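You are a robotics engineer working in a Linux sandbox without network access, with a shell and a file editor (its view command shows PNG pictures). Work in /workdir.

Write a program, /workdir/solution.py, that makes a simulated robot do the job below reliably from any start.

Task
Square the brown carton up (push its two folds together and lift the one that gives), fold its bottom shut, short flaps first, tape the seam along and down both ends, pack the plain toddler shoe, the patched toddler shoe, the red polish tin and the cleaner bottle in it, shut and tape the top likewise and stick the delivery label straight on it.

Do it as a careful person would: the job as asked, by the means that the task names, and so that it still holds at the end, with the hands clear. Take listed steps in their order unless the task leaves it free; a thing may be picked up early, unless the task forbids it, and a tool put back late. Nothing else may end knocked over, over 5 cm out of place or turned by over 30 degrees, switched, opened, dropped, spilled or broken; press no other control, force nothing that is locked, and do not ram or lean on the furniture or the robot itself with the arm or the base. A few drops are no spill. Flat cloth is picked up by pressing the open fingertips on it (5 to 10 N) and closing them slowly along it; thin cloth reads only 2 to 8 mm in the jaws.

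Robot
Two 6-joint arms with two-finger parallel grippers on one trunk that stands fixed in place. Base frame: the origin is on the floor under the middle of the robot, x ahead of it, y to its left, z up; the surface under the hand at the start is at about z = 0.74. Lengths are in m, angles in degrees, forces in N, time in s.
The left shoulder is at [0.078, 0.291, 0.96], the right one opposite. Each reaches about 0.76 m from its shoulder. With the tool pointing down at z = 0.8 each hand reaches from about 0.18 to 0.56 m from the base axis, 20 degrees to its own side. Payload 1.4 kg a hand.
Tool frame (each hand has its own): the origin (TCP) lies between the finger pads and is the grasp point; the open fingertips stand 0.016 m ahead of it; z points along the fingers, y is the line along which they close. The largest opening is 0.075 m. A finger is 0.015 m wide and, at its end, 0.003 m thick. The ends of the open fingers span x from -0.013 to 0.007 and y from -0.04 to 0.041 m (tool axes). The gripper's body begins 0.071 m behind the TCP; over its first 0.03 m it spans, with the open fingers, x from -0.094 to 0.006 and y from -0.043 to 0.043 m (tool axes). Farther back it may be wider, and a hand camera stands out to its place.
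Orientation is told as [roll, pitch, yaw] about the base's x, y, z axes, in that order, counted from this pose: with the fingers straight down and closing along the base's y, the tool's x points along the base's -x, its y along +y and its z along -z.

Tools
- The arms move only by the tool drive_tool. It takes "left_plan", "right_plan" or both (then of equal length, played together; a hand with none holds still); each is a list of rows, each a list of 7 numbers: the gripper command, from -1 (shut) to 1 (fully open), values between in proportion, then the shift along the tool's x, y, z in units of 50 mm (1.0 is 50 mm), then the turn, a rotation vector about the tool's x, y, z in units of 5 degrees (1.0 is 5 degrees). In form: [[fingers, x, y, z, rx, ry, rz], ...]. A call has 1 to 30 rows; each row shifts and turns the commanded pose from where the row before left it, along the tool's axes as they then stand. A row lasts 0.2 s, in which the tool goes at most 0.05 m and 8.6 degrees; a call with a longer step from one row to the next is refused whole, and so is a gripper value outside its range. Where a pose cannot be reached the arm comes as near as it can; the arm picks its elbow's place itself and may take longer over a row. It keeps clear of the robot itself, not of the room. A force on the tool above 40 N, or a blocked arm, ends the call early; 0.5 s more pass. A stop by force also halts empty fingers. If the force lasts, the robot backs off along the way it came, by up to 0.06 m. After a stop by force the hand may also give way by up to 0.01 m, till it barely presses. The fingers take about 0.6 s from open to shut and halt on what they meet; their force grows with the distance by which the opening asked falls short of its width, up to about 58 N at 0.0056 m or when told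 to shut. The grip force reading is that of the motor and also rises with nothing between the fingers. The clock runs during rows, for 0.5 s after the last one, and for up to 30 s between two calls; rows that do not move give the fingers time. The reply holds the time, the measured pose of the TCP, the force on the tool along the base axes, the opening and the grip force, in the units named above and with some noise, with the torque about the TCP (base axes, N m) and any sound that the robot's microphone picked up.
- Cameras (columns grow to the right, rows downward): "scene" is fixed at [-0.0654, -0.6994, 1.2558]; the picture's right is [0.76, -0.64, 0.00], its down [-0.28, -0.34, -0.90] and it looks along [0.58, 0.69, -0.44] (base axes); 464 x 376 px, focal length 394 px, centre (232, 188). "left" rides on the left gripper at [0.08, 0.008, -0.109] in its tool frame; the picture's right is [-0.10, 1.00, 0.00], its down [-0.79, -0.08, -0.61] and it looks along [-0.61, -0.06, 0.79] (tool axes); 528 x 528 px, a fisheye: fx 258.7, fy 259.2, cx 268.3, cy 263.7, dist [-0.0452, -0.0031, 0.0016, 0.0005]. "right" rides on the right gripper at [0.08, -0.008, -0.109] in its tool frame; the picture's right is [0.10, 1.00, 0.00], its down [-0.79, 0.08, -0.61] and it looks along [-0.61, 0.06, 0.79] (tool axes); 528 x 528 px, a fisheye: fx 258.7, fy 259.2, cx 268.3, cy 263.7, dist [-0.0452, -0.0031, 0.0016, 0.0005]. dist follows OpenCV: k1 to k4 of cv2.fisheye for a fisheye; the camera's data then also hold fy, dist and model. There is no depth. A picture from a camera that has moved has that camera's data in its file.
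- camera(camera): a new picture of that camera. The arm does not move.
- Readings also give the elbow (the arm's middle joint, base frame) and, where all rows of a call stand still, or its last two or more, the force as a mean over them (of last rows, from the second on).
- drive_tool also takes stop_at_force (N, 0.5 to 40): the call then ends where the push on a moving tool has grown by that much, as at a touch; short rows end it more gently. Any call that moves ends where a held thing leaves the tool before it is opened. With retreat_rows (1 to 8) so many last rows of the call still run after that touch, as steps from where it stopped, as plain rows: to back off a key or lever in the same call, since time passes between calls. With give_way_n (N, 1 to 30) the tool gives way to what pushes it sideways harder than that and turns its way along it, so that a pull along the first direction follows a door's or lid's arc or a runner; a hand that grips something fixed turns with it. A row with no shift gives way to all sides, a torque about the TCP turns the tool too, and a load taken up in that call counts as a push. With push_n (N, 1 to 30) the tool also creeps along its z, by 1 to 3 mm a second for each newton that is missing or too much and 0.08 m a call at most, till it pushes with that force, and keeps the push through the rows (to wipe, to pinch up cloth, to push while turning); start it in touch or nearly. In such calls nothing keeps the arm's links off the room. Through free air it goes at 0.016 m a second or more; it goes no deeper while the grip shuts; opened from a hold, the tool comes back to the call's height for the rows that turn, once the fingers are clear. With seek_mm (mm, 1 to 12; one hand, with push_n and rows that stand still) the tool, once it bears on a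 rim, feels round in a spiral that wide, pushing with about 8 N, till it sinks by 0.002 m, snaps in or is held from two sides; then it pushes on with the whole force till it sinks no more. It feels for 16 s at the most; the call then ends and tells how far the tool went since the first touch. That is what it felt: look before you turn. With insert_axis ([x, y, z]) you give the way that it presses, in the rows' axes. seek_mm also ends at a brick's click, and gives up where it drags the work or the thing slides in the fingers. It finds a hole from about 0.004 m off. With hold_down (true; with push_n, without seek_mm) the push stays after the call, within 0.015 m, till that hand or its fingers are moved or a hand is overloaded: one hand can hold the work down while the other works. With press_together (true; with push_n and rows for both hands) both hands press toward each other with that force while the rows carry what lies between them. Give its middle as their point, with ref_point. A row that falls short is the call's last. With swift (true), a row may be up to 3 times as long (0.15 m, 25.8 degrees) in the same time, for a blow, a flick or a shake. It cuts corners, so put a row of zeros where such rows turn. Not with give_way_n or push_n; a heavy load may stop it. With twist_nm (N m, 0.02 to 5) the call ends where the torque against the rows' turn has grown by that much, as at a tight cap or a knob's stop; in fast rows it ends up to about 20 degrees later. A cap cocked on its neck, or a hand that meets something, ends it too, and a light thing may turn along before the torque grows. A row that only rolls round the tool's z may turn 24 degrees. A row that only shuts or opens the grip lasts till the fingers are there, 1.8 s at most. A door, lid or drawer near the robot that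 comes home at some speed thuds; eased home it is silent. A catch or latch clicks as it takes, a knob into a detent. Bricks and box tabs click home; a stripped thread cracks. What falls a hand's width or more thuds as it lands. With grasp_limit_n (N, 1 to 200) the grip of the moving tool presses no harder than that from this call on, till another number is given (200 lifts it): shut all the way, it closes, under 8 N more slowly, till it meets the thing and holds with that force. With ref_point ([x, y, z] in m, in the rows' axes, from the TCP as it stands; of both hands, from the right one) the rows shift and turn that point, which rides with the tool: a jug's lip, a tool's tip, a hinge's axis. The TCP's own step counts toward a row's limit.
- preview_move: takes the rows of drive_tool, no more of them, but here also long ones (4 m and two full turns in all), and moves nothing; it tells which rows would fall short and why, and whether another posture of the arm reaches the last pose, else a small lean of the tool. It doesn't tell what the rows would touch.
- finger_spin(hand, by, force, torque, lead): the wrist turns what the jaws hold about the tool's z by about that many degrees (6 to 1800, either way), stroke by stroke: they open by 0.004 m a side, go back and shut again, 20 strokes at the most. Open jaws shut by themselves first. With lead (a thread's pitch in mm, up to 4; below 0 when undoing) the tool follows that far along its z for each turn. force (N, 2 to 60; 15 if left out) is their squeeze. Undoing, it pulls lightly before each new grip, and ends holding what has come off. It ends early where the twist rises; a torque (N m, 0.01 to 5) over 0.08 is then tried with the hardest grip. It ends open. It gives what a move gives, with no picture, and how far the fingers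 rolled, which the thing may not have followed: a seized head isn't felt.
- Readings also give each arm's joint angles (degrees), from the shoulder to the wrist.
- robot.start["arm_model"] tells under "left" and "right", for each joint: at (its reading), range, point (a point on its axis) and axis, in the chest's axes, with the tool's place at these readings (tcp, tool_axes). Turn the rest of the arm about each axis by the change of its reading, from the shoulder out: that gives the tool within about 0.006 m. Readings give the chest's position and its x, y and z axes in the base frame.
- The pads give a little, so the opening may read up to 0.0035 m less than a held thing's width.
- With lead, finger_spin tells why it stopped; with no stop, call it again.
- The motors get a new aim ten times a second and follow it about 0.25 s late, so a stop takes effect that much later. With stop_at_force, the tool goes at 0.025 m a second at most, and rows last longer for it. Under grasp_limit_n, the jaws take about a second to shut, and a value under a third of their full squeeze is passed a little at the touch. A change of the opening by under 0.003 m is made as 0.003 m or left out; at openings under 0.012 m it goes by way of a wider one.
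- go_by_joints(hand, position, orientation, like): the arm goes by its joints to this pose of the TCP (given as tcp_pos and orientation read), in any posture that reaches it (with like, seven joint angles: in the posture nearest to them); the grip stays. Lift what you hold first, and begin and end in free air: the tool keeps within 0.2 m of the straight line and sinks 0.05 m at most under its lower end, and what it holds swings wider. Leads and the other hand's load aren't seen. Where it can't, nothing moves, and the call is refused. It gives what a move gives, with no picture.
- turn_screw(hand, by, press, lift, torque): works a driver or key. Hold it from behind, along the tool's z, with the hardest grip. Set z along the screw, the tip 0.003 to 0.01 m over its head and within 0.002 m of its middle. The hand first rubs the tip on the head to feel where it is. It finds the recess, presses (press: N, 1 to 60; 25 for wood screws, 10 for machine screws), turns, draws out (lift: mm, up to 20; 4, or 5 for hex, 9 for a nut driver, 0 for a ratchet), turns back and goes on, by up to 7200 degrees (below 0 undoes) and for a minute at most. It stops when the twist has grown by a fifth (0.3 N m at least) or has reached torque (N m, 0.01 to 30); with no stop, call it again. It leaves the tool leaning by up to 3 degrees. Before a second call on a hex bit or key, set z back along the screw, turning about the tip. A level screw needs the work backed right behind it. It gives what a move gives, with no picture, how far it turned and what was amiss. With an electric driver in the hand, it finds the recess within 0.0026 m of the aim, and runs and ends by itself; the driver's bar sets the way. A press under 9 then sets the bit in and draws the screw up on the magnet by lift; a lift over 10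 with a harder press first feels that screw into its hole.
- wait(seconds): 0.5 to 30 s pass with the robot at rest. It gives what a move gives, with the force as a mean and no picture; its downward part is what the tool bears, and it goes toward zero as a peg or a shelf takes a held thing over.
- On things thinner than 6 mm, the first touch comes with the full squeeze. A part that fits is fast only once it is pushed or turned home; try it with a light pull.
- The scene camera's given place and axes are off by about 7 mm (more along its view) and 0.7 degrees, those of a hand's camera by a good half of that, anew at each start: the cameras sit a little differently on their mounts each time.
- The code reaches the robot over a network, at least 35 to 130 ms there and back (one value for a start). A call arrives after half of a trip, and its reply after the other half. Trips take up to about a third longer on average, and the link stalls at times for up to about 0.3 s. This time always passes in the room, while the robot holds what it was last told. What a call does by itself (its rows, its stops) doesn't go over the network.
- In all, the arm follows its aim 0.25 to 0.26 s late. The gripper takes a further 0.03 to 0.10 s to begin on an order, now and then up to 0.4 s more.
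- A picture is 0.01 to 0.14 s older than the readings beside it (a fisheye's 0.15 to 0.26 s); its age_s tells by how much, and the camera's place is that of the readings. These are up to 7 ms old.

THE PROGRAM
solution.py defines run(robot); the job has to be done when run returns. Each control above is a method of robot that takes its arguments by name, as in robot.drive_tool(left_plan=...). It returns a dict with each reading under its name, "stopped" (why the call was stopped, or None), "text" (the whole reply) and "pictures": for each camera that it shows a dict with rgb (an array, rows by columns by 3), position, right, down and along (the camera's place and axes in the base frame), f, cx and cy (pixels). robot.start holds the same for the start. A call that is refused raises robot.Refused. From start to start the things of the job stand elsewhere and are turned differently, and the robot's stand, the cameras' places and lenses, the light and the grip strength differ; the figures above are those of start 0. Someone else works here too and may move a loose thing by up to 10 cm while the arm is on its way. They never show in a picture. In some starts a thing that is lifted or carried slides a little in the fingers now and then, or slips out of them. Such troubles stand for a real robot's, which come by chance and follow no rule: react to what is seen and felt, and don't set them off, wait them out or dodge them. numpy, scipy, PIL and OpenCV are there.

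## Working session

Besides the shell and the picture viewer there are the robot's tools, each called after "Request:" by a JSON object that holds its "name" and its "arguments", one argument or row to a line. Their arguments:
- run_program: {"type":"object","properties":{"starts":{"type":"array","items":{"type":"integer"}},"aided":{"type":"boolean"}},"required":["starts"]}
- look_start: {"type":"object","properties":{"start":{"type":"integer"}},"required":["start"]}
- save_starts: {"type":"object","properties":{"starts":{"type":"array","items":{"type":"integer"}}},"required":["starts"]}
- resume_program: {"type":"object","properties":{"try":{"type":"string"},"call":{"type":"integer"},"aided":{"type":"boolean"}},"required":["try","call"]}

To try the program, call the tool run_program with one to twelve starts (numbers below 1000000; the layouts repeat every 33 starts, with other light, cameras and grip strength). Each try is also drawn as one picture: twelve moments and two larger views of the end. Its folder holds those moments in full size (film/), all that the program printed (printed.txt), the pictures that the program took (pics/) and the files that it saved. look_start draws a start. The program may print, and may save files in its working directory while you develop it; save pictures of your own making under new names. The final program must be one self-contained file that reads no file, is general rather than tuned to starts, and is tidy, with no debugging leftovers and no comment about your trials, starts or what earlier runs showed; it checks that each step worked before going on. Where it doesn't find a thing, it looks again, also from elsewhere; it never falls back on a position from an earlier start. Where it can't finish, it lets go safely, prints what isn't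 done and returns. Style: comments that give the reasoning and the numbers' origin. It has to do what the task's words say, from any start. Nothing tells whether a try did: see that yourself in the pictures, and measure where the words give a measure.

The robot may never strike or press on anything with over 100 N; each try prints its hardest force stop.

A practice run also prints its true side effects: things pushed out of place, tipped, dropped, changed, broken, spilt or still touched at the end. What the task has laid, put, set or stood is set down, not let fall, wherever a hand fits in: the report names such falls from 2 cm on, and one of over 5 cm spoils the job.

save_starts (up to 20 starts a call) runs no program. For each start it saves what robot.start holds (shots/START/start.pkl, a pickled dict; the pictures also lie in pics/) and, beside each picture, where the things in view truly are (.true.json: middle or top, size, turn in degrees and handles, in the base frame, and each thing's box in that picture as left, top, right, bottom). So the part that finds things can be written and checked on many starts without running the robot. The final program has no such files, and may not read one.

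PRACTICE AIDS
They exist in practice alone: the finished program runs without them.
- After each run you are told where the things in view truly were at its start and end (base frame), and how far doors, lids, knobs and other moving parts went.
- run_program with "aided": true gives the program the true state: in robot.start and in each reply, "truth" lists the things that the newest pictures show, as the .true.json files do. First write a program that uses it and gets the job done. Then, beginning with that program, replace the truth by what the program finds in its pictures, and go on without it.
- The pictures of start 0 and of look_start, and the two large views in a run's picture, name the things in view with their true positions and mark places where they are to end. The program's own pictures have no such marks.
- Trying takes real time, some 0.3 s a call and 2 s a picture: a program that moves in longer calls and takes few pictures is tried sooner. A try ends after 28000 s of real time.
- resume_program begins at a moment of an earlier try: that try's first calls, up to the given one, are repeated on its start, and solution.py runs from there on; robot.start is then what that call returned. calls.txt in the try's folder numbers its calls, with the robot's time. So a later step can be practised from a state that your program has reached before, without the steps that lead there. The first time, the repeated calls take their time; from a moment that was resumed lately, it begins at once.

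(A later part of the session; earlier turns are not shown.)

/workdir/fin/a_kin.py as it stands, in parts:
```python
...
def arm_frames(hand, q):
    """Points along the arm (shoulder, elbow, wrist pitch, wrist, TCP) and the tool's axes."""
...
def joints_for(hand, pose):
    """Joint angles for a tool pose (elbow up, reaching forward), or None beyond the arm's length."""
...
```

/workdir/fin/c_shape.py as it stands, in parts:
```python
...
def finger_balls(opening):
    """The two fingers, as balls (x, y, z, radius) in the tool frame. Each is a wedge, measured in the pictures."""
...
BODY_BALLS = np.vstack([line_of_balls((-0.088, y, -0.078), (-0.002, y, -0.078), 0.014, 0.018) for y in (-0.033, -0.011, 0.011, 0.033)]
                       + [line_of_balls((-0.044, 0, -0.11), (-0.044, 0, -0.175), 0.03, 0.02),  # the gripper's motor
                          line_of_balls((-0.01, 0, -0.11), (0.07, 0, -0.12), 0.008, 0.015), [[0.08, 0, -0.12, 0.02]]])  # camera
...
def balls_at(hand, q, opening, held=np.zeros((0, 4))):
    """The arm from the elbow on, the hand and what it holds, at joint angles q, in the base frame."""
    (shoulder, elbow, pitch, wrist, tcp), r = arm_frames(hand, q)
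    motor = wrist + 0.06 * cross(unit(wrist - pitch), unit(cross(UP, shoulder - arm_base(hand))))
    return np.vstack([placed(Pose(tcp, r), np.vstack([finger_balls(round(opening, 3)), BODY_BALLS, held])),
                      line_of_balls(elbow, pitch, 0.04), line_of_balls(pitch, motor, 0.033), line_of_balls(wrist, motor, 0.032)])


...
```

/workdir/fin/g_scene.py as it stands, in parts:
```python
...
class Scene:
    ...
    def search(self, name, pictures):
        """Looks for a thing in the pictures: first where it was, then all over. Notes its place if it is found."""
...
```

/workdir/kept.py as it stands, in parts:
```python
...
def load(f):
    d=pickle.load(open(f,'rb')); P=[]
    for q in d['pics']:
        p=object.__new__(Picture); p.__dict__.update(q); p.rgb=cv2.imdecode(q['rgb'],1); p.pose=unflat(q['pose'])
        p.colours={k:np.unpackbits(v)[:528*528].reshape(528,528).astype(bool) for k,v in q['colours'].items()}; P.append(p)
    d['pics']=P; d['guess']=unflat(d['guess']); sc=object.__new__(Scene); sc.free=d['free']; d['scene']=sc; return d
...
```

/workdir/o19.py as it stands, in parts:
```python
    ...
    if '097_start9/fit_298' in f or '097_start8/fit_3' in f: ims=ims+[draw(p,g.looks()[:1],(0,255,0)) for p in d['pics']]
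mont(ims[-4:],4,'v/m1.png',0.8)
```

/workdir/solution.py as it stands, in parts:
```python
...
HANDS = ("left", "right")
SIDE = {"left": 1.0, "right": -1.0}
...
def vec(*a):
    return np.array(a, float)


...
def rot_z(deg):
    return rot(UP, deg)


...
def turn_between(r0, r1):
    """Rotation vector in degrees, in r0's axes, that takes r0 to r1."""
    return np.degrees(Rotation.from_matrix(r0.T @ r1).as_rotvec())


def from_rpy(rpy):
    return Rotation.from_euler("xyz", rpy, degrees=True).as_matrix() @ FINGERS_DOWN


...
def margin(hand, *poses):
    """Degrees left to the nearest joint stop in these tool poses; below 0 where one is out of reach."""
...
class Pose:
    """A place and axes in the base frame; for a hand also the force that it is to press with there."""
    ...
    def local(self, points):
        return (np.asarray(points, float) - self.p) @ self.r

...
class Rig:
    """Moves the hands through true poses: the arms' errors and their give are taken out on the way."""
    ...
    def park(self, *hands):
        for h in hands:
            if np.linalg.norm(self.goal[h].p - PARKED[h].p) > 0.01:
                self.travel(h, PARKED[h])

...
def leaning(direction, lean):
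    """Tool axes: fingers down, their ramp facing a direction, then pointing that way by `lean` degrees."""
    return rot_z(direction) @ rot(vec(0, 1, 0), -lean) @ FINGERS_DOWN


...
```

```bash
cd /workdir; cat fin/g_scene.py; sed -n 1,140p fin/f_see.py
```

```text
# Views for the first look round: the place looked at (x, y), from how far, how steeply down, swung by how much off
# the line from the shoulder, and rolled by how much. They cover the table, and differ enough in every joint to
# tell the arms' errors apart.
SURVEY = {"left": [(0.35, 0.25, 0.34, 85, 25, -40), (0.5, 0.15, 0.28, 85, 50, -40), (0.6, 0.05, 0.34, 40, 50, 0),
                   (0.45, -0.1, 0.4, 40, 50, -40), (0.4, 0.1, 0.4, 40, -25, -40), (0.35, 0.1, 0.28, 85, -50, 0),
                   (0.55, -0.1, 0.34, 60, -50, 40), (0.55, 0.2, 0.34, 60, -50, 40)],
          "right": [(0.6, -0.05, 0.34, 40, 50, 0), (0.4, -0.55, 0.34, 40, 50, 0), (0.6, -0.55, 0.4, 40, 25, -40),
                    (0.5, -0.5, 0.28, 85, 50, -40), (0.35, -0.5, 0.4, 60, 25, 40), (0.45, -0.15, 0.28, 72, -25, 0),
                    (0.6, -0.35, 0.4, 40, -50, 40), (0.45, -0.4, 0.4, 40, -25, -40)]}
CELL = 0.005  # of the table's map


def view_pose(hand, target, distance, down, swing, roll=0.0):
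    """The hand's pose whose camera has the target 14 degrees above its picture's middle, clear of the fingers."""
    out = rot_z(swing) @ unit((target - arm_base(hand)) * vec(1, 1, 0))
    ray = out * cs(down)[0] - UP * cs(down)[1]
    c, s = cs(down - 14 + 37.6)  # the camera looks 37.6 degrees off the fingers' line
    r = rot(ray, roll) @ tool_axes(out * c - UP * s, -out * s - UP * c)
    return Pose(target - distance * ray - r @ vec(0.08, 0.008 * SIDE[hand], -0.109), r)


def wall_at(y):
    return Pose((0.5, y + 0.5, 1)), vec(2, 0.5, 1)


class Scene:
    """What the hands' cameras have found out about the table and the things on it."""

    def __init__(self, rig):
        self.rig, self.places, self.tint = rig, {}, {}
        self.carton = None  # once it is squared
        self.free = np.ones(table_grid(CELL).shape[:2], bool)  # table without clutter
        self.edge, self.back = 0.0, MAP_X[1]  # the table's near edge, and the foot of the instruction card
        self.ends = MAP_Y  # the table's right and left end
        self.held = {h: None for h in HANDS}  # a thing's name and the grip on it
        self.home = self.rest = None  # where the gun was found, and where it lies meanwhile
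        self.jammed = False  # whether a long flap has barred the short ones
        self.hold = None  # where the carton was when the left hand took hold of its flaps

    def spot(self, x, y, turn, from_edge, from_end=0.0):
        """A work place. With no turn given it points at the left shoulder."""
        x, y = max(x, self.edge + from_edge), max(y, self.ends[0] + from_end)
        return level(x, y, heading(arm_base("left") - vec(x, y, 0)) if turn is None else turn)

    def on_table(self, points):
        cells = np.round((points[..., :2] - (MAP_X[0], MAP_Y[0])) / CELL).astype(int)
        inside = np.clip(cells, 0, np.array(self.free.shape) - 1)
        return self.free[inside[..., 0], inside[..., 1]] & np.all(cells == inside, axis=-1)

    def survey(self):
        rig, shots, arms = self.rig, [], []
        rig.blocks["unseen things"] = (Pose((0.5, 0, TABLE_Z)), vec(1, 1, 0.095))
        rig.blocks["wall"] = wall_at(0.41)  # it can be no nearer than the robot's stand lets it
        rig.blocks["unseen back"] = (Pose((0.9, 0, TABLE_Z)), vec(0.22, 1, 0.4))

        def shoot(hand):
            picture = rig.picture(hand)
            shots.append((hand, rig.joints(hand), picture))
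            arms.append(np.vstack([rig.balls(h) for h in HANDS]))

        for h in HANDS:
            shoot(h)
        rig.park(*HANDS)
        for h in HANDS:
            for x, y, *how in SURVEY[h]:
                rig.travel(h, view_pose(h, vec(x, y, TABLE_Z), *how))
                shoot(h)
            rig.park(h)
        rig.arms = calibrate(shots, {h: rig.arms[h].mount for h in HANDS})
        self.tint = {h: table_tint([picture for hand, _, picture in shots if hand == h]) for h in HANDS}
        pictures = [picture for _, _, picture in shots]
        for (h, _, picture), balls in zip(shots, arms):
            sort_colours(picture, self.tint[h], balls)
        self.map_table(pictures)
        del rig.blocks["unseen things"], rig.blocks["unseen back"]

    def map_table(self, pictures):
        """The table is where any picture shows its paint; what else stands on it is clutter to keep clear of."""
        grid, blocks = table_grid(CELL), self.rig.blocks
        x, y = grid[..., 0], grid[..., 1]
        bare = np.any([picture.sample(picture.colours["paint"].astype(np.uint8), grid)
                       * (np.linalg.norm(grid - picture.pose.p, axis=-1) < 0.75) for picture in pictures], axis=0)
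        bare = ndimage.binary_opening(ndimage.binary_closing(bare, np.ones((4, 4))), np.ones((3, 3)))
        columns = np.flatnonzero(bare.sum(axis=0) > 15)
        self.edge, self.ends = np.median(x[bare[:, columns].argmax(axis=0), 0]), y[0, columns[[0, -1]]]
        self.free = (x >= self.edge) & (x <= x[bare.sum(axis=1) > 30].max()) & (y >= self.ends[0]) & (y <= self.ends[1])
        clutter = self.free & ~bare
        blocks["wall"] = wall_at(max(self.ends[1] + 0.045, 0.41))  # it stands 6 cm from the table's left end

        def find(*names):
            for name in names:
                for block, half in bulk_blocks(THINGS[name], self.locate(name, "left" if names[0] == "label" else "right", pictures)):
                    # A thing also hides the table beside it, the more the higher it is.
                    clutter[np.all(abs(block.local(grid)[..., :2]) < half[:2] + 0.012 + 2 * half[2], axis=-1)] = False

        # The instruction card is the one wide thing behind the carton. It leans back by 30 degrees.
        find("gun", "carton")
        wide = ndimage.binary_opening(clutter & (abs(y + 0.17) < 0.3) & (x > self.edge + 0.3), np.ones((4, 30)))
        if wide.any():
            self.back = x[wide].min()
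            low, high = np.percentile(y[wide & (x < self.back + 0.08)], (0, 100))
            foot = Pose((self.back, (low + high) / 2, TABLE_Z), rot(vec(0, 1, 0), 29))
            blocks["instructions"] = (foot @ Pose((0.1, 0, 0.1)), vec(0.1, (high - low) / 2, 0.23))
            self.free &= (x < self.back) | (y < low) | (y > high)
            log("   card", self.back.round(3), round(low, 2), round(high, 2))
        find("label", *GOODS)
        # The patch is a tan cap on the toe.
        shoes, toe = [self.places[name] for name in GOODS[:2]], cuboid((0.054, 0.06, 0.066), (-0.006, 0, 0.006), (0.018,))
        shoes.sort(key=lambda at: sum(p.sample(np.float32(p.colours["brown"]), level(*at).at(toe)[None]).sum() for p in pictures))
        for name, place in zip(GOODS, shoes):
            self.put(name, place)
        pieces, count = ndimage.label(ndimage.binary_opening(clutter & self.free, np.ones((7, 7))))
        for n in range(1, count + 1):
            middle, size, turn = cv2.minAreaRect(grid[pieces == n][:, :2].astype(np.float32))
            blocks[f"clutter {n}"] = (level(*middle, turn), vec(size[0] / 2 + 0.005, size[1] / 2 + 0.005, 0.11))
            log("   clutter", np.round(middle, 2), np.round(size, 2))
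        self.free &= ~ndimage.binary_dilation(pieces > 0, iterations=2)
        log("   edge", self.edge.round(3), "ends", self.ends)

    def look(self, hand):
        picture = self.rig.picture(hand)
        sort_colours(picture, self.tint[hand], np.vstack([self.rig.balls(h) for h in HANDS]))
        return picture

    def views(self, hand, target, distance, down):
        """Pictures of a place, one after the other, each from a new side."""
        rig, used = self.rig, []
        options = itertools.product((1, 1.2, 1.45, 1.7, 2.1), (0, -12, 12, -24, -34), (0, 25, -25, 50, -50))
        for farther, steeper, swing in sorted(options, key=lambda o: 60 * o[0] + abs(o[1]) + 0.4 * abs(o[2])):
            pose = view_pose(hand, target, distance * farther, down + steeper, swing)
            if margin(hand, pose) < 5 or any(np.linalg.norm(pose.p - p) < 0.1 for p in used):
                continue
            balls = rig.balls(hand, pose)
            if min(rig.room(balls), gap_between(balls, rig.balls(OTHER[hand]))) > 0.03:
                used.append(pose.p)
                try:
                    rig.travel(hand, pose)
                except Trouble:
                    continue
                yield self.look(hand)

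    def put(self, name, place):
        self.places[name] = vec(place[0], place[1], wrap(place[2]))
        for i, block in enumerate(bulk_blocks(THINGS[name], level(*place))):
            self.rig.blocks[f"{name} {i}"] = block

    def remove(self, name):
        """The thing has left the table, or is about to."""
        self.rig.blocks = {key: block for key, block in self.rig.blocks.items() if not key.startswith(name)}

    def search(self, name, pictures):
        """Looks for a thing in the pictures: first where it was, then all over. Notes its place if it is found."""
        thing = THINGS[name]
        colour, height, size = thing.spot
        steps = vec(size / 5, size / 5, 10 * (len(thing.turns) > 1))

        def fitted(guess, **how):
            return fit(pictures, lambda x: placed_looks(thing.looks, level(*x)), guess, steps, self.on_table, **how)

        place, agrees = fitted(self.places[name]) if name in self.places else (None, 0)
        if agrees < thing.sure or np.linalg.norm((place - self.places[name])[:2]) > 0.015:
            others = [block for key, block in self.rig.blocks.items() if key.startswith(tuple(THINGS)) and not key.startswith(name)]
            # The goods and the label lie on the carton's left. Far right there is red clutter.
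            seen = [at[:2] for at in spots(pictures, colour, height, size)
                    if self.on_table(at) and (name in ("gun", "carton") or at[1] > -0.3)
                    and all(np.any(abs(block.local(at)[:2]) > half[:2]) for block, half in others)]
            middle = np.array(thing.bulk[len(thing.bulk) // 2][0])
            tries = [fitted((*(at - (rot_z(turn) @ middle)[:2]), turn), leeway=0.05, halvings=3) for at in seen[:8] for turn in thing.turns]
            if tries:
                place, agrees = max(fitted(max(tries, key=lambda t: t[1])[0]), (place, agrees), key=lambda t: t[1])
        if len(pictures) < 6: keep(name, pictures, self.places.get(name), place)  # dev
        log("   search", name, compare(name, place), "q%.2f" % agrees)
        if agrees >= thing.sure:
            self.put(name, place)
        return agrees >= thing.sure

    def locate(self, name, hand, pictures=()):
        """Finds a thing in the pictures, or else in new ones: of where it was, then of the whole table."""
        def more():
            if name in self.places:
                middle = level(*self.places[name]).at(THINGS[name].bulk[len(THINGS[name].bulk) // 2][0])
                yield from itertools.islice(self.views(hand, middle, 0.15 + 1.2 * THINGS[name].spot[2], 68), 2)
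            for h in (hand, OTHER[hand]):
                self.rig.park(OTHER[h])
                for x, y in ((0.4, 0.0), (0.6, 0.05), (0.55, 0.3 * SIDE[h]), (0.35, 0.3 * SIDE[h]), (0.45, 0.55 * SIDE[h])):
                    yield from itertools.islice(self.views(h, vec(x, y - 0.1 * (h == "right"), TABLE_Z), 0.32, 60), 1)

        if not (pictures and self.search(name, pictures)):
            pictures = []
            for picture in more():
                pictures.append(picture)
                if self.search(name, pictures):
                    break
            else:
                raise Trouble(f"the {name} is not to be seen")
            if len(pictures) > 2:
                self.rig.park(OTHER[hand])
        return level(*self.places[name])

    def set_carton(self, carton):
        self.remove("carton")
        self.carton, self.rig.blocks["carton"] = carton, carton.block()

    def carton_pictures(self, *hands):
        """Two pictures of the carton, low enough to show where it meets the table."""
        pictures = []
        for h in hands:
            pictures += itertools.islice(self.views(h, self.carton.block()[0].p - 0.03 * UP, 0.36, 45), 2 // len(hands))
        return pictures

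    def fit_carton(self, pictures, carton, shear_step=0.0):
        x = (*carton.place, carton.shear)
        for steps in ((0.02, 0.02, 6, 0), (0.006, 0.006, 2, shear_step)):
            x, agrees = fit(pictures, lambda x: carton.at(x).looks(), x, steps, self.on_table, leeway=0.04, most=4, halvings=4)
        return carton.at(x), agrees

    def locate_carton(self, *hands, shear_step=0.0):
        """Fits the carton where it should be; failing that, from guesses all round and with new pictures."""
        pictures = self.carton_pictures(*hands)
        carton, agrees = self.fit_carton(pictures, self.carton, shear_step)
        for _ in range(2):
            if agrees < 0.8:
                guesses = itertools.product((-0.07, 0, 0.07), (-0.07, 0, 0.07), (-25, 0, 25))
                carton, agrees = max((self.fit_carton(pictures, carton.at(carton.place + by), shear_step) for by in guesses), key=lambda f: f[1])
                self.set_carton(carton)
                pictures = self.carton_pictures(*hands)
                carton, agrees = self.fit_carton(pictures, carton, shear_step)
        self.set_carton(carton)
        keep("carton", pictures, carton, vec(*carton.place, carton.shear))  # dev
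        log("   carton", compare("box", carton), "shear %.0f q%.2f" % (carton.shear, agrees))
        if agrees < 0.8:
            raise Trouble("the carton does not look as it should")
        return carton


def table_tint(pictures):
    return np.median(np.vstack([tints(picture)[is_teal(picture)] for picture in pictures]), axis=0)


def sort_colours(picture, table, arms):
    """Gives the picture its map of colours, told from the table's own tint; the robot's arms count as none.

    From the table's tint, greys lie at (0.33, 0), card at (0.52, -0.28), red at (1.2, -0.05) and the
    bottle's cap at (-0.3, -0.55); the limits lie between these.
    """
    u, v = np.moveaxis(tints(picture) - table, -1, 0)
    light = cv2.GaussianBlur(picture.rgb[..., 1].astype(np.float32), (0, 0), 0.7)
    hidden = np.zeros(u.shape, np.uint8)
    away = np.linalg.norm(arms[:, :3] - picture.pose.p, axis=1)
    ahead = (picture.pose.local(arms[:, :3])[:, 2] > 0.2 * away) & (away > 2 * arms[:, 3])
    for at, size in zip(picture.pixels(arms[ahead, :3]), (arms[ahead, 3] + 0.005) / away[ahead] * picture.f[0]):
        cv2.circle(hidden, tuple(at.astype(int).tolist()), int(1.1 * size), 1, -1)
    lit = picture.rgb.max(axis=-1) > 20
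    teal = lit & (u < 0.17) & (abs(v + 0.02) < 0.13)
    red = lit & (u > 0.65) & (v > 0.06 - 0.3 * u)
    brown = lit & (u > 0.36) & (v < -0.17) & ~red
    green = lit & (u < 0.12) & (v < -0.22)
    bare = np.median(light[teal]) if teal.any() else 100
    grey = (abs(u - 0.33) < 0.14) & (abs(v) < 0.17)
    white = grey & (light > 1.35 * bare) & (hidden == 0)
    dark = (light < 1.1 * bare) & (light > 8) & (hidden == 0)
    # Scuffed paint lies on the line from the table's tint toward (0.33, -0.1).
    paint = ndimage.binary_opening(lit & (u < 0.25) & (abs(v + 0.3 * np.maximum(u, 0)) < 0.06) & (hidden == 0), np.ones((3, 3)))
    picture.colours = {"teal": teal, "paint": paint, "red": red, "brown": brown, "green": green, "white": white, "dark": dark,
                       "shown": (hidden == 0) & (light > 8)}


class View:
    """One place of a picture as a pinhole camera would see it, so that straight edges are straight."""

    HALF = 110  # pixels

    def __init__(self, picture, centre, radius, table):
        ray = centre - picture.pose.p
        self.picture, self.pose = picture, Pose(picture.pose.p, tool_axes(ray, picture.pose.r[:, 0]))
        self.f = self.HALF / math.tan(math.asin(min(radius / np.linalg.norm(ray), 0.88)))
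        across = (np.arange(2 * self.HALF + 1) - self.HALF) / self.f
        x, y = np.meshgrid(across, across)
        rays = np.stack([x, y, np.ones_like(x)], axis=-1) @ self.pose.r.T
        self.at = picture.pixels(self.pose.p + rays).astype(np.float32)
        # Wall, soles and tape are brown too, so brown only tells of the carton where the table is behind it.
        self.over_table = table(self.pose.p + rays * (TABLE_Z - self.pose.p[2]) / np.minimum(rays[..., 2:], -1e-3))
        self.maps = {}

    def worth(self, weights):
        """What each pixel tells for a part whose colours count by these weights."""
        if weights not in self.maps:
            self.maps[weights] = sum(weight * (self.over_table if name == "brown" else 1) * cv2.remap(
                self.picture.colours[name].astype(np.float32), self.at[..., 0], self.at[..., 1], cv2.INTER_LINEAR)
                for name, weight in weights).astype(np.float32)
        return self.maps[weights]

    def outline(self, solids):
        mask = np.zeros(self.at.shape[:2], np.uint8)
        for corners in solids:
            q = self.pose.local(corners)
            at = np.clip(q[:, :2] / np.maximum(q[:, 2:], 0.01) * self.f + self.HALF, -3000, 3000)
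            cv2.fillConvexPoly(mask, cv2.convexHull(np.round(16 * at).astype(np.int32)), 1, shift=4)
        return mask

    def score(self, parts):
        total = 0.0
        for solids, weights in parts:
            mask = self.outline(solids)
            total += cv2.mean(self.worth(weights), mask)[0] * cv2.countNonZero(mask)
        return total


def climb(score, start, steps, halvings):
    """Compass search: it copes with a score that counts whole pixels."""
    x, best, steps = np.array(start, float), score(start), np.array(steps, float)
    for _ in range(halvings):
        for _ in range(12):
            before = x
            for move in np.diag(steps)[steps > 0]:
                for sign in (1, -1):
                    value = score(x + sign * move)
                    if value > best:
                        x, best = x + sign * move, value
                        break
            if before is x:
                break
            value = score(2 * x - before)
            if value > best:
                x, best = 2 * x - before, value
        steps /= 2
    return x, best


def cuboid(xs, ys, zs):
    return np.array(list(itertools.product(xs, ys, zs)), float)


def drum(x, y, radius, zs):
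    return np.array([(x + radius * cs(a)[0], y + radius * cs(a)[1], z) for a in range(0, 360, 20) for z in zs])


def mirrored(points):
    return np.array([(x, side * y, z) for x, y, z in points for side in (1, -1)])


def level(x, y, turn):
    return Pose((x, y, TABLE_Z), rot_z(turn))


def counts(**weights):
    return tuple(weights.items())


# A thing, in its own frame (on the table, under its middle); all sizes were measured in the pictures.
# looks: parts, each a list of convex solids and the weights that the colours count by inside their outline.
# spot: the colour, height and size by which it is first spotted; turns: those to try; sure: the least agreement.
# bulk: boxes round it, each its middle and half its size.
Thing = collections.namedtuple("Thing", "looks spot turns sure bulk")
SHOE = Thing([([mirrored([(-0.072, 0.008, 0.003), (-0.058, 0.021, 0.003), (0.025, 0.0275, 0.003), (0.055, 0.024, 0.003),
                          (0.072, 0.009, 0.005), (0.06, 0.014, 0.018), (0.025, 0.018, 0.026), (-0.005, 0.006, 0.04),
                          (-0.055, 0.017, 0.039), (-0.068, 0.006, 0.042)])], counts(red=1, teal=-1)),
              # The opening, which is not red, tells the heel from the toe.
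              ([mirrored([(-0.06, 0.005, 0.039), (-0.048, 0.012, 0.037), (-0.025, 0.012, 0.035)])], counts(red=-2))],
             ("red", 0.025, 0.06), range(0, 360, 45), 0.36, [((0, 0, 0.021), (0.072, 0.028, 0.021))])
TIN = Thing([([drum(0, 0, 0.029, (0, 0.024))], counts(red=2, teal=-1)), ([drum(0, 0, 0.04, (0, 0.024))], counts(red=-1))],
            ("red", 0.02, 0.05), (0,), 0.5, [((0, 0, 0.012), (0.029, 0.029, 0.012))])
BOTTLE = Thing([([drum(0, 0, 0.019, (0, 0.058))], counts(white=0.3, green=0.3, teal=-0.6)),
                ([drum(0, 0, 0.012, (0.072, 0.089))], counts(green=2, teal=-1))],
               ("green", 0.082, 0.025), (0,), 0.3, [((0, 0, 0.0445), (0.019, 0.019, 0.0445))])
# The label lies on its feeder with its free end (-x) toward the robot.
FEEDER_TOP = 0.075
LABEL = Thing([([cuboid((-0.057, 0.057), (-0.038, 0.038), (FEEDER_TOP,))], counts(white=1.6, dark=-0.7)),
               ([cuboid((-0.07, 0.072), (-0.053, 0.053), (FEEDER_TOP,))], counts(white=-0.6))],
              ("white", FEEDER_TOP, 0.09), (-40, 0, 40), 0.4, [((0.027, 0, 0.037), (0.06, 0.06, 0.037))])
# The tape gun lies on its side; its frame is under the handle, with x toward the nose.
GUN = Thing([([cuboid((-0.0595, 0.07), (-0.011, 0.011), (0.012, 0.046)), drum(0.125, 0.026, 0.038, (0.056,))], counts(red=1, teal=-1)),
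             ([drum(0.125, 0.026, 0.055, (0.006, 0.054)), drum(0.235, -0.035, 0.0125, (0.004, 0.054))], counts(teal=-1))],
```

```bash
cd /workdir; sed -n 140,260p fin/f_see.py; cat fin/a_kin.py | sed -n 90,206p
```

```text
             ([drum(0.125, 0.026, 0.055, (0.006, 0.054)), drum(0.235, -0.035, 0.0125, (0.004, 0.054))], counts(teal=-1))],
            ("red", 0.05, 0.06), range(-60, 121, 30), 0.55,
            [((0.005, 0, 0.029), (0.065, 0.012, 0.018)), ((0.125, 0.026, 0.029), (0.05, 0.055, 0.029)), ((0.21, -0.025, 0.029), (0.038, 0.023, 0.029))])
# The flat carton, with x along its walls to the robot's right. Its bottom flaps face the robot.
FLAT = Thing([([cuboid((-0.206, 0.206), (-0.1405, 0.1405), (0, 0.008))], counts(brown=1, teal=-1))],
             ("brown", 0.005, 0.25), (-120, -90, -60), 0.6, [((0, 0, 0.007), (0.207, 0.141, 0.007))])
THINGS = {"gun": GUN, "carton": FLAT, "label": LABEL, "plain shoe": SHOE, "patched shoe": SHOE, "tin": TIN, "bottle": BOTTLE}
GOODS = ("plain shoe", "patched shoe", "tin", "bottle")


def placed_looks(looks, pose):
    return [([pose.at(solid) for solid in solids], weights) for solids, weights in looks]


def bulk_blocks(thing, pose):
    return [(pose @ Pose(middle), np.array(half)) for middle, half in thing.bulk]


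def bulk_balls(thing, pose):
    return np.vstack([block_balls(*block) for block in bulk_blocks(thing, pose)])


# The squared carton: creases 240 by 170 mm apart, walls 111 mm high, long flaps 85 and short ones 79 mm, board 4 mm.
# Its frame lies amid the walls, with x along the long walls (to the robot's left) and y toward the robot.
LONG, SHORT, WALL, FLAP = 0.12, 0.085, 0.0555, 0.085
OUTSIDE = vec(0.124, 0.089)
OPEN, HALF_SHUT, SHUT = "open", "short flaps in", "shut"


class Carton:
    """The squared carton: where it is, whether it lies on a long wall, and how its two ends are."""

    def __init__(self, place, lying, lower, upper, shear=None):
        if shear is None:  # the shut bottom holds the walls 2 degrees off square
            shear = -2.0 if lower == SHUT else 2.0 if upper == SHUT else 0.0
        self.place, self.lying, self.lower, self.upper, self.shear = np.array(place, float), lying, lower, upper, shear
        self.below, self.above = (WALL + (0.0025 if end == SHUT else FLAP + 0.001) for end in (lower, upper))

    def frame(self):
        """On the table under the walls' middle."""
        return level(*self.place)

    def walls(self):
        """The walls' frame. When it lies, its upper end faces the robot."""
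        if self.lying:
            return self.frame() @ Pose((0, 0, 0.004 + SHORT * cs(self.shear)[0]), rot(vec(1, 0, 0), -90))
        return self.frame() @ Pose((0, 0, self.below))

    def height(self):
        return self.below + self.above

    def block(self):
        half = vec(OUTSIDE[0] + abs(SHORT * cs(self.shear)[1]), OUTSIDE[1], self.height() / 2)
        return self.walls() @ Pose((0, 0, (self.above - self.below) / 2)), half

    def looks(self):
        def plate(xs, ys, zs):
            corners = cuboid(xs, ys, zs)
            return corners + np.outer(corners[:, 1], (-cs(self.shear)[1], cs(self.shear)[0] - 1, 0))
        x, y = OUTSIDE
        ends = [-self.below + 0.006 * (self.lower == OPEN), self.above - 0.006 if self.upper == OPEN else WALL]
        solids = [plate((0.001 - LONG, LONG - 0.001), (side * y, side * SHORT), (-self.below, self.above)) for side in (1, -1)]
        solids += [plate((side * x, side * LONG), (0.002 - SHORT, SHORT - 0.002), ends) for side in (1, -1)]
        solids += [plate((-LONG, LONG), (-y, y), (z,)) for z, end in ((-self.below, self.lower), (self.above, self.upper)) if end == SHUT]
        if self.upper == HALF_SHUT:
            solids += [plate((side * x, side * 0.043), (-SHORT, SHORT), (WALL,)) for side in (1, -1)]
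        # Card that shows round the outline counts against it.
        round_it = plate((-x - 0.03, x + 0.03), (-y - 0.03, y + 0.03), (-self.below - 0.03, self.above + 0.03))
        return placed_looks([(solids, counts(brown=2, teal=-1, white=-1)), ([round_it], counts(brown=-1))], self.walls())

    def at(self, x):
        """The same carton at other numbers: its place, and its shear if there is a fourth."""
        return Carton(x[:3], self.lying, self.lower, self.upper, *x[3:])


def fit(pictures, model, guess, steps, table, leeway=0.03, most=3, halvings=6):
    """Moves a model till it covers its colours best, in the pictures that show the place best.

    Returns its numbers and how well they agree: 1 where all of its outline has the right colour.
    """
    corners = np.vstack(model(guess)[0][0])
    centre = (corners.min(axis=0) + corners.max(axis=0)) / 2
    radius = max(np.linalg.norm(solid - centre, axis=1).max() for solids, _ in model(guess) for solid in solids) + leeway

    def shows(picture):
        at = picture.pixels(np.vstack([corners, centre]))
        inside = np.linalg.norm(at - picture.c, axis=1) < 250
        column, row = np.clip(at.astype(int), 0, np.array(picture.rgb.shape[:2]) - 1).T
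        ray = centre - picture.pose.p
        return np.mean(inside & picture.colours["shown"][row, column]) ** 2 * -ray[2] / (ray @ ray)

    views = [View(picture, centre, radius, table) for picture in sorted(pictures, key=shows)[-most:] if shows(picture) > 0.1]
    if not views:
        return np.array(guess, float), 0.0
    areas = []  # what can't be told does not count against the model, up to half of it
    for view in views:
        solids, weights = model(guess)[0]
        mask, told = view.outline(solids), view.worth(counts(shown=1)) * (view.over_table if "brown" in dict(weights) else 1)
        areas.append(max(cv2.countNonZero(mask), 1) * max(0.5, cv2.mean(told, mask)[0]))

    def score(x):
        parts = model(x)
        return np.mean([view.score(parts) / area for view, area in zip(views, areas)])

    return climb(score, guess, steps, halvings)


def spots(pictures, colour, height, size):
    """Places where most pictures show a patch of a colour at this height, the likeliest first."""
    grid = table_grid(0.005) + height * UP
    votes, seen = 0.0, 0.5
    for picture in pictures:
        near = np.linalg.norm(grid - picture.pose.p, axis=-1) < 0.65
        shown = near * picture.sample(picture.colours["shown"].astype(np.float32), grid)
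        votes, seen = votes + shown * picture.sample(picture.colours[colour].astype(np.float32), grid), seen + shown
    share = ndimage.gaussian_filter(votes / seen, size / 0.015) - ndimage.gaussian_filter(votes / seen, size / 0.006)
    peaks = (share == ndimage.maximum_filter(share, int(size / 0.005) | 1)) & (share > 0.05)
    return grid[peaks][np.argsort(-share[peaks])]
    """Points along the arm (shoulder, elbow, wrist pitch, wrist, TCP) and the tool's axes."""
    s, y = SIDE[hand], vec(0, 1, 0)
    r = rot_z(-s * q[0])
    shoulder = arm_base(hand) + r @ vec(SHOULDER_R, 0, 0)
    r = r @ rot(y, q[1])
    elbow = shoulder + r @ vec(0, 0, UPPER_ARM)
    r = r @ rot(y, q[2] - 90)
    pitch = elbow + r @ vec(FOREARM[0], 0, FOREARM[1])
    r = r @ rot(y, q[3])
    wrist = pitch + r @ vec(WRIST_LINK, 0, 0)
    r = r @ rot_z(s * (q[4] - 90)) @ rot(vec(1, 0, 0), -s * q[5])
    tcp = wrist + r @ vec(HAND_LENGTH, 0, -TCP_OFFSET)
    return [shoulder, elbow, pitch, wrist, tcp], r @ np.array([[0, 0, 1.0], [0, 1, 0], [-1, 0, 0]])


def joints_for(hand, pose):
    """Joint angles for a tool pose (elbow up, reaching forward), or None beyond the arm's length."""
    s, r = SIDE[hand], pose.r
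    w = pose.p - HAND_LENGTH * r[:, 2] - TCP_OFFSET * r[:, 0] - arm_base(hand)
    yaw = math.atan2(w[1], w[0])
    c, n = math.cos(yaw), math.sin(yaw)
    local = np.array([[c, n, 0], [-n, c, 0], [0, 0, 1.0]]) @ r
    z = local[:, 2]
    pitch = math.atan2(-z[2], z[0])
    if pitch < -math.pi / 2:
        pitch += 2 * math.pi
    swing = math.asin(max(-1.0, min(1.0, z[1])))
    out = math.hypot(w[0], w[1]) - SHOULDER_R - WRIST_LINK * math.cos(pitch)
    high = w[2] + WRIST_LINK * math.sin(pitch)
    span, fore = math.hypot(out, high), math.hypot(*FOREARM)
    bend = (span ** 2 - UPPER_ARM ** 2 - fore ** 2) / (2 * UPPER_ARM * fore)
    if abs(bend) >= 1:
        return None
    bend = math.acos(bend)
    q2 = math.atan2(out, high) - math.atan2(fore * math.sin(bend), UPPER_ARM + fore * math.cos(bend))
    q3 = bend + math.atan2(FOREARM[1], FOREARM[0])
    q4 = (pitch - q2 - q3 + 1.5 * math.pi) % (2 * math.pi) - math.pi
    below = vec(-math.sin(pitch), 0, -math.cos(pitch))
    roll = math.atan2(np.dot(cross(below, local[:, 0]), z), np.dot(below, local[:, 0]))
    return np.degrees([-s * yaw, q2, q3, q4, math.pi / 2 + s * swing, -s * roll])


def margin(hand, *poses):
    """Degrees left to the nearest joint stop in these tool poses; below 0 where one is out of reach."""
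    least = 90.0
    for pose in poses:
        q = joints_for(hand, pose)
        if q is None:
            return -90.0
        least = min(least, np.min(q - JOINT_LO), np.min(JOINT_HI - q), (q[2] - 20) / 2)  # the elbow is straight at 14
    return float(least)


class Trouble(Exception):
    """A step did not work out."""


class Pose:
    """A place and axes in the base frame; for a hand also the force that it is to press with there."""

    def __init__(self, p, r=np.eye(3), push=(0, 0, 0)):
        self.p, self.r, self.push = np.array(p, float), np.array(r, float), np.array(push, float)

    def __matmul__(self, other):
        return Pose(self.at(other.p), self.r @ other.r, self.push)

    def at(self, local):
        return np.asarray(local, float) @ self.r.T + self.p

    def local(self, points):
        return (np.asarray(points, float) - self.p) @ self.r

    def inverse(self):
        return Pose(-self.r.T @ self.p, self.r.T)

    def shifted(self, by):
        return Pose(self.p + by, self.r, self.push)

    def pressing(self, push):
        return Pose(self.p, self.r, push)

    def toward(self, other, share):
        turn = Rotation.from_rotvec(np.radians(turn_between(self.r, other.r)) * share).as_matrix()
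        return Pose(self.p + (other.p - self.p) * share, self.r @ turn, self.push + (other.push - self.push) * share)


def tool_pose(hand, q):
    points, r = arm_frames(hand, q)
    return Pose(points[-1], r)


def nudged(pose, by):
    return pose @ Pose(by[:3], Rotation.from_rotvec(np.radians(by[3:])).as_matrix())


class Arm:
    """Where an arm's hand and camera truly lie for its joint readings."""

    # The likely sizes of its errors (m and degrees): the joints' zeros, the place of its foot, the camera's mount.
    LIKELY = np.array([(0.6, 0.6, 0.6, 1.8, 1.8, 1.8), (0.0045, 0.0045, 0.0015, 0.3, 0.3, 0.01), (0.0035,) * 3 + (0.3,) * 3])

    def __init__(self, hand, mount, errors=np.zeros((3, 6))):
        foot = Pose(arm_base(hand))
        self.hand, self.zeros, self.mount = hand, errors[0], nudged(mount, errors[2])
        # Pictures of the table show the feet 1.2 mm low and leaning back by 0.85 degrees on average.
        self.stand = nudged(foot, errors[1] + vec(0, 0, -0.0012, 0, -0.85, 0)) @ foot.inverse()

    def unread(self, q):
        """What the readings leave out: the zeros, and half a degree of droop in a level wrist."""
        return self.zeros + vec(0, 0, 0, 0.5 * cs(q[1] + q[2] + q[3] - 90)[0], 0, 0)

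    def pose(self, q):
        return self.stand @ tool_pose(self.hand, q + self.unread(q))

    def readings(self, pose):
        q = joints_for(self.hand, self.stand.inverse() @ pose)
        return None if q is None else q - self.unread(q)
```

```bash
cd /workdir; cat ctx.sh sum.sh lg.sh ed.py; ls runs | tail -30; ./ctx.sh 099_start12 "stopped" 6 2
```

```text
#!/bin/bash
# ctx.sh run pattern [lines before] [after]: the calls round the first match
cd /workdir; r=$(ls -d runs/$1* | tail -1); grep -vE "^#[0-9]+ cam" $r/log.txt | grep -m1 -B${3:-6} -A${4:-0} -E "$2" | sed -E 's/  +/ /g; s/\b0\././g; s/; the commanded pose is now the measured one//; s/\(the readings are from after the stop\)//; s/out of reach, approached as far as the arm can//' | cut -c1-${W:-230}; echo
#!/bin/bash
# sum.sh runprefix: troubles, moves and end checks of each start
cd /workdir; for r in runs/$1*; do echo "$r $(grep '^==' $r/log.txt | tail -1 | cut -c1-50)"; awk '/^==/{n=$2} /TROUBLE|MOVED|^   tape|^   label|!.*(thud|leant|crack)/{print n": "$0}' $r/log.txt | sed -E 's/  +/ /g; s/\b0\././g; s/[LR]\[[^!]*//; s/; the commanded pose is now the measured one//; s/ wall \[.*//' | cut -c1-${W:-170}; done
#!/bin/bash
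# lg.sh [run] [first step] [last step]: compact log; A=1 shows every call
r=$(ls -d runs/${1:-}* | tail -n 1); echo $r
awk -v a=${2:-0} -v b=${3:-99} '/^==/{n=$2} n>=a&&n<=b' $r/log.txt | { [ -n "$A" ] && cat || grep -vE '^#[0-9]+( [LR]\[[^!]*| cam [a-z]+ *|)$'; } | sed -E 's/  +/ /g; s/heard: //; s/\b0\././g' | grep -vE "${X:-^zzz}" | cut -c1-${W:-190}
def sub(f,a,b,n=1):
    f=f if '/' in f else __import__('glob').glob('/workdir/fin/'+f+'_*.py')[0]
    s=open(f).read(); assert s.count(a)>=1,(f,a); assert n==0 or s.count(a)==1,('many',f,a); open(f,'w').write(s.replace(a,b))
def cut(f,a,b,new):
    """replace from the start of a up to (not including) b"""
    f=f if '/' in f else __import__('glob').glob('/workdir/fin/'+f+'_*.py')[0]
    s=open(f).read(); assert s.count(a)==1,(f,a,s.count(a)); i=s.index(a); j=s.index(b,i+1) if b else len(s); open(f,'w').write(s[:i]+new+s[j:])
091_start3
091_start4
091_start5
092_start5
093_start5
094_start1
094_start2
094_start3
094_start4
094_start5
094_start6
095_start3
096_start3
097_start1
097_start4
097_start6
097_start7
097_start8
097_start9
098_start9
099_start10
099_start11
099_start12
099_start13
099_start14
099_start15
099_start16
099_start17
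099_start18
099_start19
 best reach the flat carton 25 1
#113 L[372,300,1178] F[0,1,-1] o0 e[-1,1,0] R[348,-111,921] F[-2,0,-1] o0 e[0,0,0]
#114 R[336,-384,810] F[2,-1,-2] o0 e[0,0,-1]
#115 L[350,-114,808] F[0,0,1] o0 e[-2,0,1]
#116 L[352,-114,807] F[-4,5,1] o0 e[-2,1,0] R[337,-385,812] F[2,-1,-2] o0 e[1,0,-1]
#117 L[350,-114,772] F[-4,5,12] o0 e[3,-7,9] R[337,-385,775] F[-7,1,27] o0 e[10,-3,7]
#118 L[354,-115,775] F[2,-2,6] o0 e[-79,12,10] R[340,-385,774] F[-3,1,18] o1 e[-94,17,2] !stops so far: 1, the hardest at 46 N !stopped in row 5 (right hand): the force on the tool passed its limit at 46 N ; the commanded pose is 
TROUBLE a move was stopped: stopped in row 5 (right hand): the force on the tool passed its limit at 46 N  | _play < move < slide_flat
#122 L[350,-120,778] F[-2,1,4] o20 e[-3,-4,4] !stops so far: 1, the hardest at 46 N
```

```bash
cd /workdir; W=420 ./ctx.sh 099_start13 "robot's body" 4 1;  W=420 ./ctx.sh 099_start19 "robot's body" 5 1; sed -n 60,90p fin/a_kin.py; cat go.py | head -50
```

```text
 search tin .419 -.012 0 off 2 1 0 q0.88
#100 L[423,-8,766] F[-2,2,1] o75 e[-2,0,2]
#101 L[424,-8,765] F[0,-1,2] o57 e[-1,0,1]
#102 L[424,-6,809] F[-2,1,0] o57 e[-2,1,0]
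#103 L[213,142,810] F[0,1,2] o57 e[2,-2,7] !left hand : row 17 (row 17: the arm would meet the robot's body; short by .008 m and 1.0 degrees)
TROUBLE a move was stopped: a row fell short | _play < move < travel < set_down < carry < put_goods_aside

 best carry the plain shoe 1
#325 L[261,328,860] F[0,0,2] o29 e[-1,2,5]
#326 L[288,340,835] F[3,0,0] o29 e[-1,-1,1]
#327 L[289,340,834] F[2,0,0] o29 e[0,-1,0]
 search plain shoe .265 .333 168 off -2 1 -2 q0.67
#330 L[298,342,785] F[-2,0,2] o29 e[-3,-1,11] !left hand : row 6 (row 6: the arm would meet the robot's body; short by .003 m and .0 degrees)
TROUBLE a move was stopped: a row fell short | _play < move < take < carry < pack



def from_rpy(rpy):
    return Rotation.from_euler("xyz", rpy, degrees=True).as_matrix() @ FINGERS_DOWN


def to_rpy(r):
    return Rotation.from_matrix(r @ FINGERS_DOWN).as_euler("xyz", degrees=True)


def tool_axes(z, x):
    """Tool axes with the fingers along z and the camera's side (tool x) as near to x as may be."""
    z = unit(z)
    x = unit(np.asarray(x, float) - np.dot(x, z) * z)
    return np.column_stack([x, cross(z, x), z])


# Link lengths and joint ranges, read off robot.start["arm_model"].
SHOULDER_Z, SHOULDER_R, UPPER_ARM = 0.96, 0.02, 0.264
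FOREARM = (0.245, 0.06)
WRIST_LINK, HAND_LENGTH, TCP_OFFSET = 0.074, 0.1663, 0.044
JOINT_LO = vec(-148, -88, 2, -88, 2, -118)
JOINT_HI = vec(173, 118, 175, 88, 178, 118)


def arm_base(hand):
    return vec(0.06, 0.3 * SIDE[hand], SHOULDER_Z)


def arm_frames(hand, q):
    """Points along the arm (shoulder, elbow, wrist pitch, wrist, TCP) and the tool's axes."""
# go.py [run call] [until=N] [halt=0] [dry=0] [end=file]: build the development program, and dry-run it when it resumes
import sys,glob,pickle,subprocess
opt=dict(a.split('=') for a in sys.argv[1:] if '=' in a); pos=[a for a in sys.argv[1:] if '=' not in a]; R=None
if pos:
    run=sorted(glob.glob('runs/'+pos[0]+'*'))[0]; S=pickle.load(open(run+'/states.pkl','rb'))
    R=[v for v in S.values() if v[1]==int(pos[1])][int(opt.get('nth',0))]; print(run,'call',R[0])
src=''.join(open(f).read() for f in sorted(glob.glob('fin/[a-z]_*.py')))+open('dev/spy.py').read()
if 'end' in opt: src+=open(opt['end']).read()
src+='UNTIL = %s\nHALT = %s\nRESUME = %r\n'%(opt.get('until',-1),opt.get('halt',1),R)
open('solution.py','w').write(src); compile(src,'solution.py','exec')
if R and opt.get('dry','1')=='1': subprocess.run('python3 dry.py',shell=True)
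```

```bash
cd /workdir; mkdir -p probe; cat > probe/body.py <<'E'

def run(robot):
    import pickle
    rng = np.random.default_rng(1)
    out = []
    start = {h: Pose(robot.start[h + "_tcp_pos"], from_rpy(robot.start[h + "_orientation"])) for h in HANDS}
    rig = Rig(robot); rig.park(*HANDS)
    start = {h: rig.aim[h] for h in HANDS}
    for n in range(700):
        h = HANDS[n % 2]
        while True:
            p = vec(rng.uniform(0.1, 0.4), rng.uniform(-0.05, 0.6) * SIDE[h], rng.uniform(0.755, 0.95))
            r = leaning(rng.uniform(-180, 180), rng.uniform(0, 50)) @ rot_z(rng.uniform(-180, 180))
            pose = Pose(p, r)
            if margin(h, pose) > 4: break
        was = start[h]
        row = [1.0, *(was.local(pose.p) / 0.05).tolist(), *(turn_between(was.r, pose.r) / 5).tolist()]
        try:
            rep = robot.preview_move(**{h + "_plan": [row]})
        except robot.Refused as e:
            print(e); continue
        out.append((h, pose.p, pose.r, rep["text"]))
        if n < 6: print(rep)
    pickle.dump(out, open("body.pkl", "wb"))
E
cat fin/[a-d]_*.py fin/h_goods.py > /tmp/x.py; python3 - <<'E'
import glob
src=''.join(open(f).read() for f in sorted(glob.glob('/workdir/fin/[a-j]_*.py')))
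open('/workdir/solution.py','w').write(src+open('/workdir/probe/body.py').read())
E
python3 -c "import solution"
```

```text
(no output)
```

Request:
{"name": "run_program", "arguments": {
  "starts": [13]
}}

```text
start 13: the program ran to its end; ended at 37 s after 702 calls; force stops 0; side effects: none; picture: runs/100_start13/film.png
truly, at the start (base frame, m): brown carton middle [0.405, -0.21, 0.742], turned -74.0 degrees; plain toddler shoe middle [0.334, 0.185, 0.761], turned 31.0 degrees; brown carton inside top [0.357, -0.224, 0.828], turned -74.0 degrees; patched toddler shoe middle [0.286, 0.026, 0.761], turned 81.0 degrees; red polish tin middle [0.417, -0.013, 0.752], turned -92.0 degrees; cleaner bottle middle [0.495, 0.037, 0.784], turned -173.0 degrees; delivery label middle [0.499, 0.145, 0.815], turned -74.0 degrees; brown carton left bottom flap middle [0.304, -0.202, 0.749], turned to 0.0 degrees (shut 90.0, open 0.0); brown carton front bottom flap middle [0.31, -0.237, 0.742], turned to 0.0 degrees (shut 90.0, open 0.0); brown carton left wall middle [0.396, -0.176, 0.749], turned to 2.0 degrees (shut 90.0, open 0.0); brown carton left top flap middle [0.487, -0.151, 0.749], turned to 0.0 degrees (shut 90.0, open 0.0); brown carton front top flap middle [0.5, -0.184, 0.742], turned to 0.0 degrees (shut 90.0, open 0.0); brown carton back bottom flap middle [0.355, -0.4, 0.752], turned to 0.0 degrees (shut 90.0, open 0.0); label feeder middle [0.524, 0.152, 0.777], turned -74.0 degrees; brown carton back wall middle [0.451, -0.374, 0.752], turned to 178.0 degrees (shut 90.0, open 0.0); brown carton right bottom flap middle [0.369, -0.433, 0.745], turned to -0.0 degrees (shut 90.0, open 0.0)
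truly, at the end (base frame, m): brown carton middle [0.405, -0.21, 0.742], turned -74.0 degrees; plain toddler shoe middle [0.334, 0.185, 0.761], turned 31.0 degrees; brown carton inside top [0.357, -0.224, 0.828], turned -74.0 degrees; patched toddler shoe middle [0.286, 0.026, 0.761], turned 81.0 degrees; red polish tin middle [0.417, -0.013, 0.752], turned -92.0 degrees; cleaner bottle middle [0.495, 0.037, 0.784], turned -173.0 degrees; delivery label middle [0.499, 0.145, 0.815], turned -74.0 degrees; brown carton back bottom flap middle [0.355, -0.4, 0.752], turned to 0.0 degrees (shut 90.0, open 0.0); brown carton back wall middle [0.451, -0.374, 0.752], turned to 178.0 degrees (shut 90.0, open 0.0); brown carton right bottom flap middle [0.369, -0.433, 0.745], turned to -0.0 degrees (shut 90.0, open 0.0); brown carton right wall middle [0.46, -0.408, 0.745], turned to 2.0 degrees (shut 90.0, open 0.0); label feeder middle [0.524, 0.152, 0.777], turned -74.0 degrees
truly, parts that move: brown carton left bottom flap turns from 90 (shut) to 0 (open) degrees: 0 at the start, 0 to 0 on the way, 0 at the end; brown carton front bottom flap turns from 90 (shut) to 0 (open) degrees: 0 at the start, 0 to 0 on the way, 0 at the end; brown carton left wall turns from 90 (shut) to 0 (open) degrees: 2 at the start, 2 to 2 on the way, 2 at the end; brown carton left top flap turns from 90 (shut) to 0 (open) degrees: 0 at the start, 0 to 0 on the way, 0 at the end; brown carton front top flap turns from 90 (shut) to 0 (open) degrees: 0 at the start, 0 to 0 on the way, 0 at the end; brown carton back bottom flap turns from 90 (shut) to 0 (open) degrees: 0 at the start, 0 to 0 on the way, 0 at the end; brown carton back wall turns from 90 (shut) to 0 (open) degrees: 178 at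 the start, 178 to 178 on the way, 178 at the end; brown carton right bottom flap turns from 90 (shut) to 0 (open) degrees: -0 at the start, -0 to -0 on the way, -0 at the end
{'stopped': None, 'text': 'every row is in reach', 'every row is in reach': '', 'pictures': {}}
{'stopped': None, 'text': 'every row is in reach', 'every row is in reach': '', 'pictures': {}}
{'stopped': None, 'text': 'every row is in reach', 'every row is in reach': '', 'pictures': {}}
{'stopped': None, 'text': 'every row is in reach', 'every row is in reach': '', 'pictures': {}}
{'stopped': None, 'text': "left hand would fall short: row 1 (row 1: the arm would meet the robot's body; short by 0.085 m and 21.0 degrees; no clear posture reaches the last pose from here)", 'left hand would fall short': "row 1 (row 1: the arm would meet the robot's body; short by 0.085 m and 21.0 degrees; no clear posture reaches the last pose from here)", 'pictures': {}}
{'stopped': None, 'text': 'every row is in reach', 'every row is in reach': '', 'pictures': {}}
```

```bash
cd /workdir; cat > t_body.py <<'E'
import pickle,glob,re,collections
exec(''.join(open(f).read() for f in sorted(glob.glob('fin/[a-d]_*.py'))))
D=pickle.load(open('runs/100_start13/body.pkl','rb'))
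print(collections.Counter(re.sub(r'[\d.]+','',t)[:110] for *_,t in D).most_common())
rows=[]
for h,p,r,t in D:
    q=joints_for(h,Pose(p,r)); 
    bad='body' in t
    sh=float(re.search(r'short by ([\d.]+) m',t).group(1)) if 'short by' in t else 0
    b=balls_at(h,q,.075); n=len(finger_balls(.075))+len(BODY_BALLS)
    bb=b.copy(); bb[:,1]*=SIDE[h]
    rows.append((h,q,bad,sh,bb,n,t,p*vec(1,SIDE[h],1)))
pickle.dump(rows,open('/tmp/body.pkl','wb'))
import matplotlib; matplotlib.use('Agg'); import matplotlib.pyplot as plt
f,a=plt.subplots(2,2,figsize=(13,11))
for h,q,bad,sh,bb,n,t,p in rows:
    c='r' if bad else 'g'
    if 'short' in t and not bad: c='b'
    i=np.argmin(bb[:n,0]-bb[:n,3]); m=bb[i]
    a[0,0].plot(m[1],m[0]-m[3],c+'.'); a[0,1].plot(m[2],m[0]-m[3],c+'.')
    w=arm_frames(h,q)[0]; a[1,0].plot(w[2][1]*SIDE[h],w[2][0],c+'.'); a[1,1].plot(q[1],q[2],c+'.')
plt.tight_layout(); plt.savefig('v/m1.png',dpi=75)
E
python3 t_body.py
```

```text
[('every row is in reach', 496), ("left hand would fall short: row  (row : the arm would meet the robot's body; short by  m and  degrees; no clea", 99), ("right hand would fall short: row  (row : the arm would meet the robot's body; short by  m and  degrees; no cle", 77), ('right hand would fall short: row  (row : joint  at its end ( is at the shoulder); short by  m and  degrees; an', 9), ('right hand would fall short: row  (row : joint  at its end ( is at the shoulder); short by  m and  degrees; no', 7), ('left hand would fall short: row  (row : joint  at its end ( is at the shoulder); short by  m and  degrees; ano', 6), ('left hand would fall short: row  (row : joint  at its end ( is at the shoulder); short by  m and  degrees; no ', 4), ('right hand would fall short: row  (row : joint ,  at its end ( is at the shoulder); short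 by  m and  degrees; ', 1), ("left hand would fall short: row  (row : the arm would meet the robot's body; short by  m and  degrees; another", 1)]Traceback (most recent call last):
  File "/workdir/t_body.py", line 14, in <module>
    import matplotlib; matplotlib.use('Agg'); import matplotlib.pyplot as plt
    ^^^^^^^^^^^^^^^^^
ModuleNotFoundError: No module named 'matplotlib'
```

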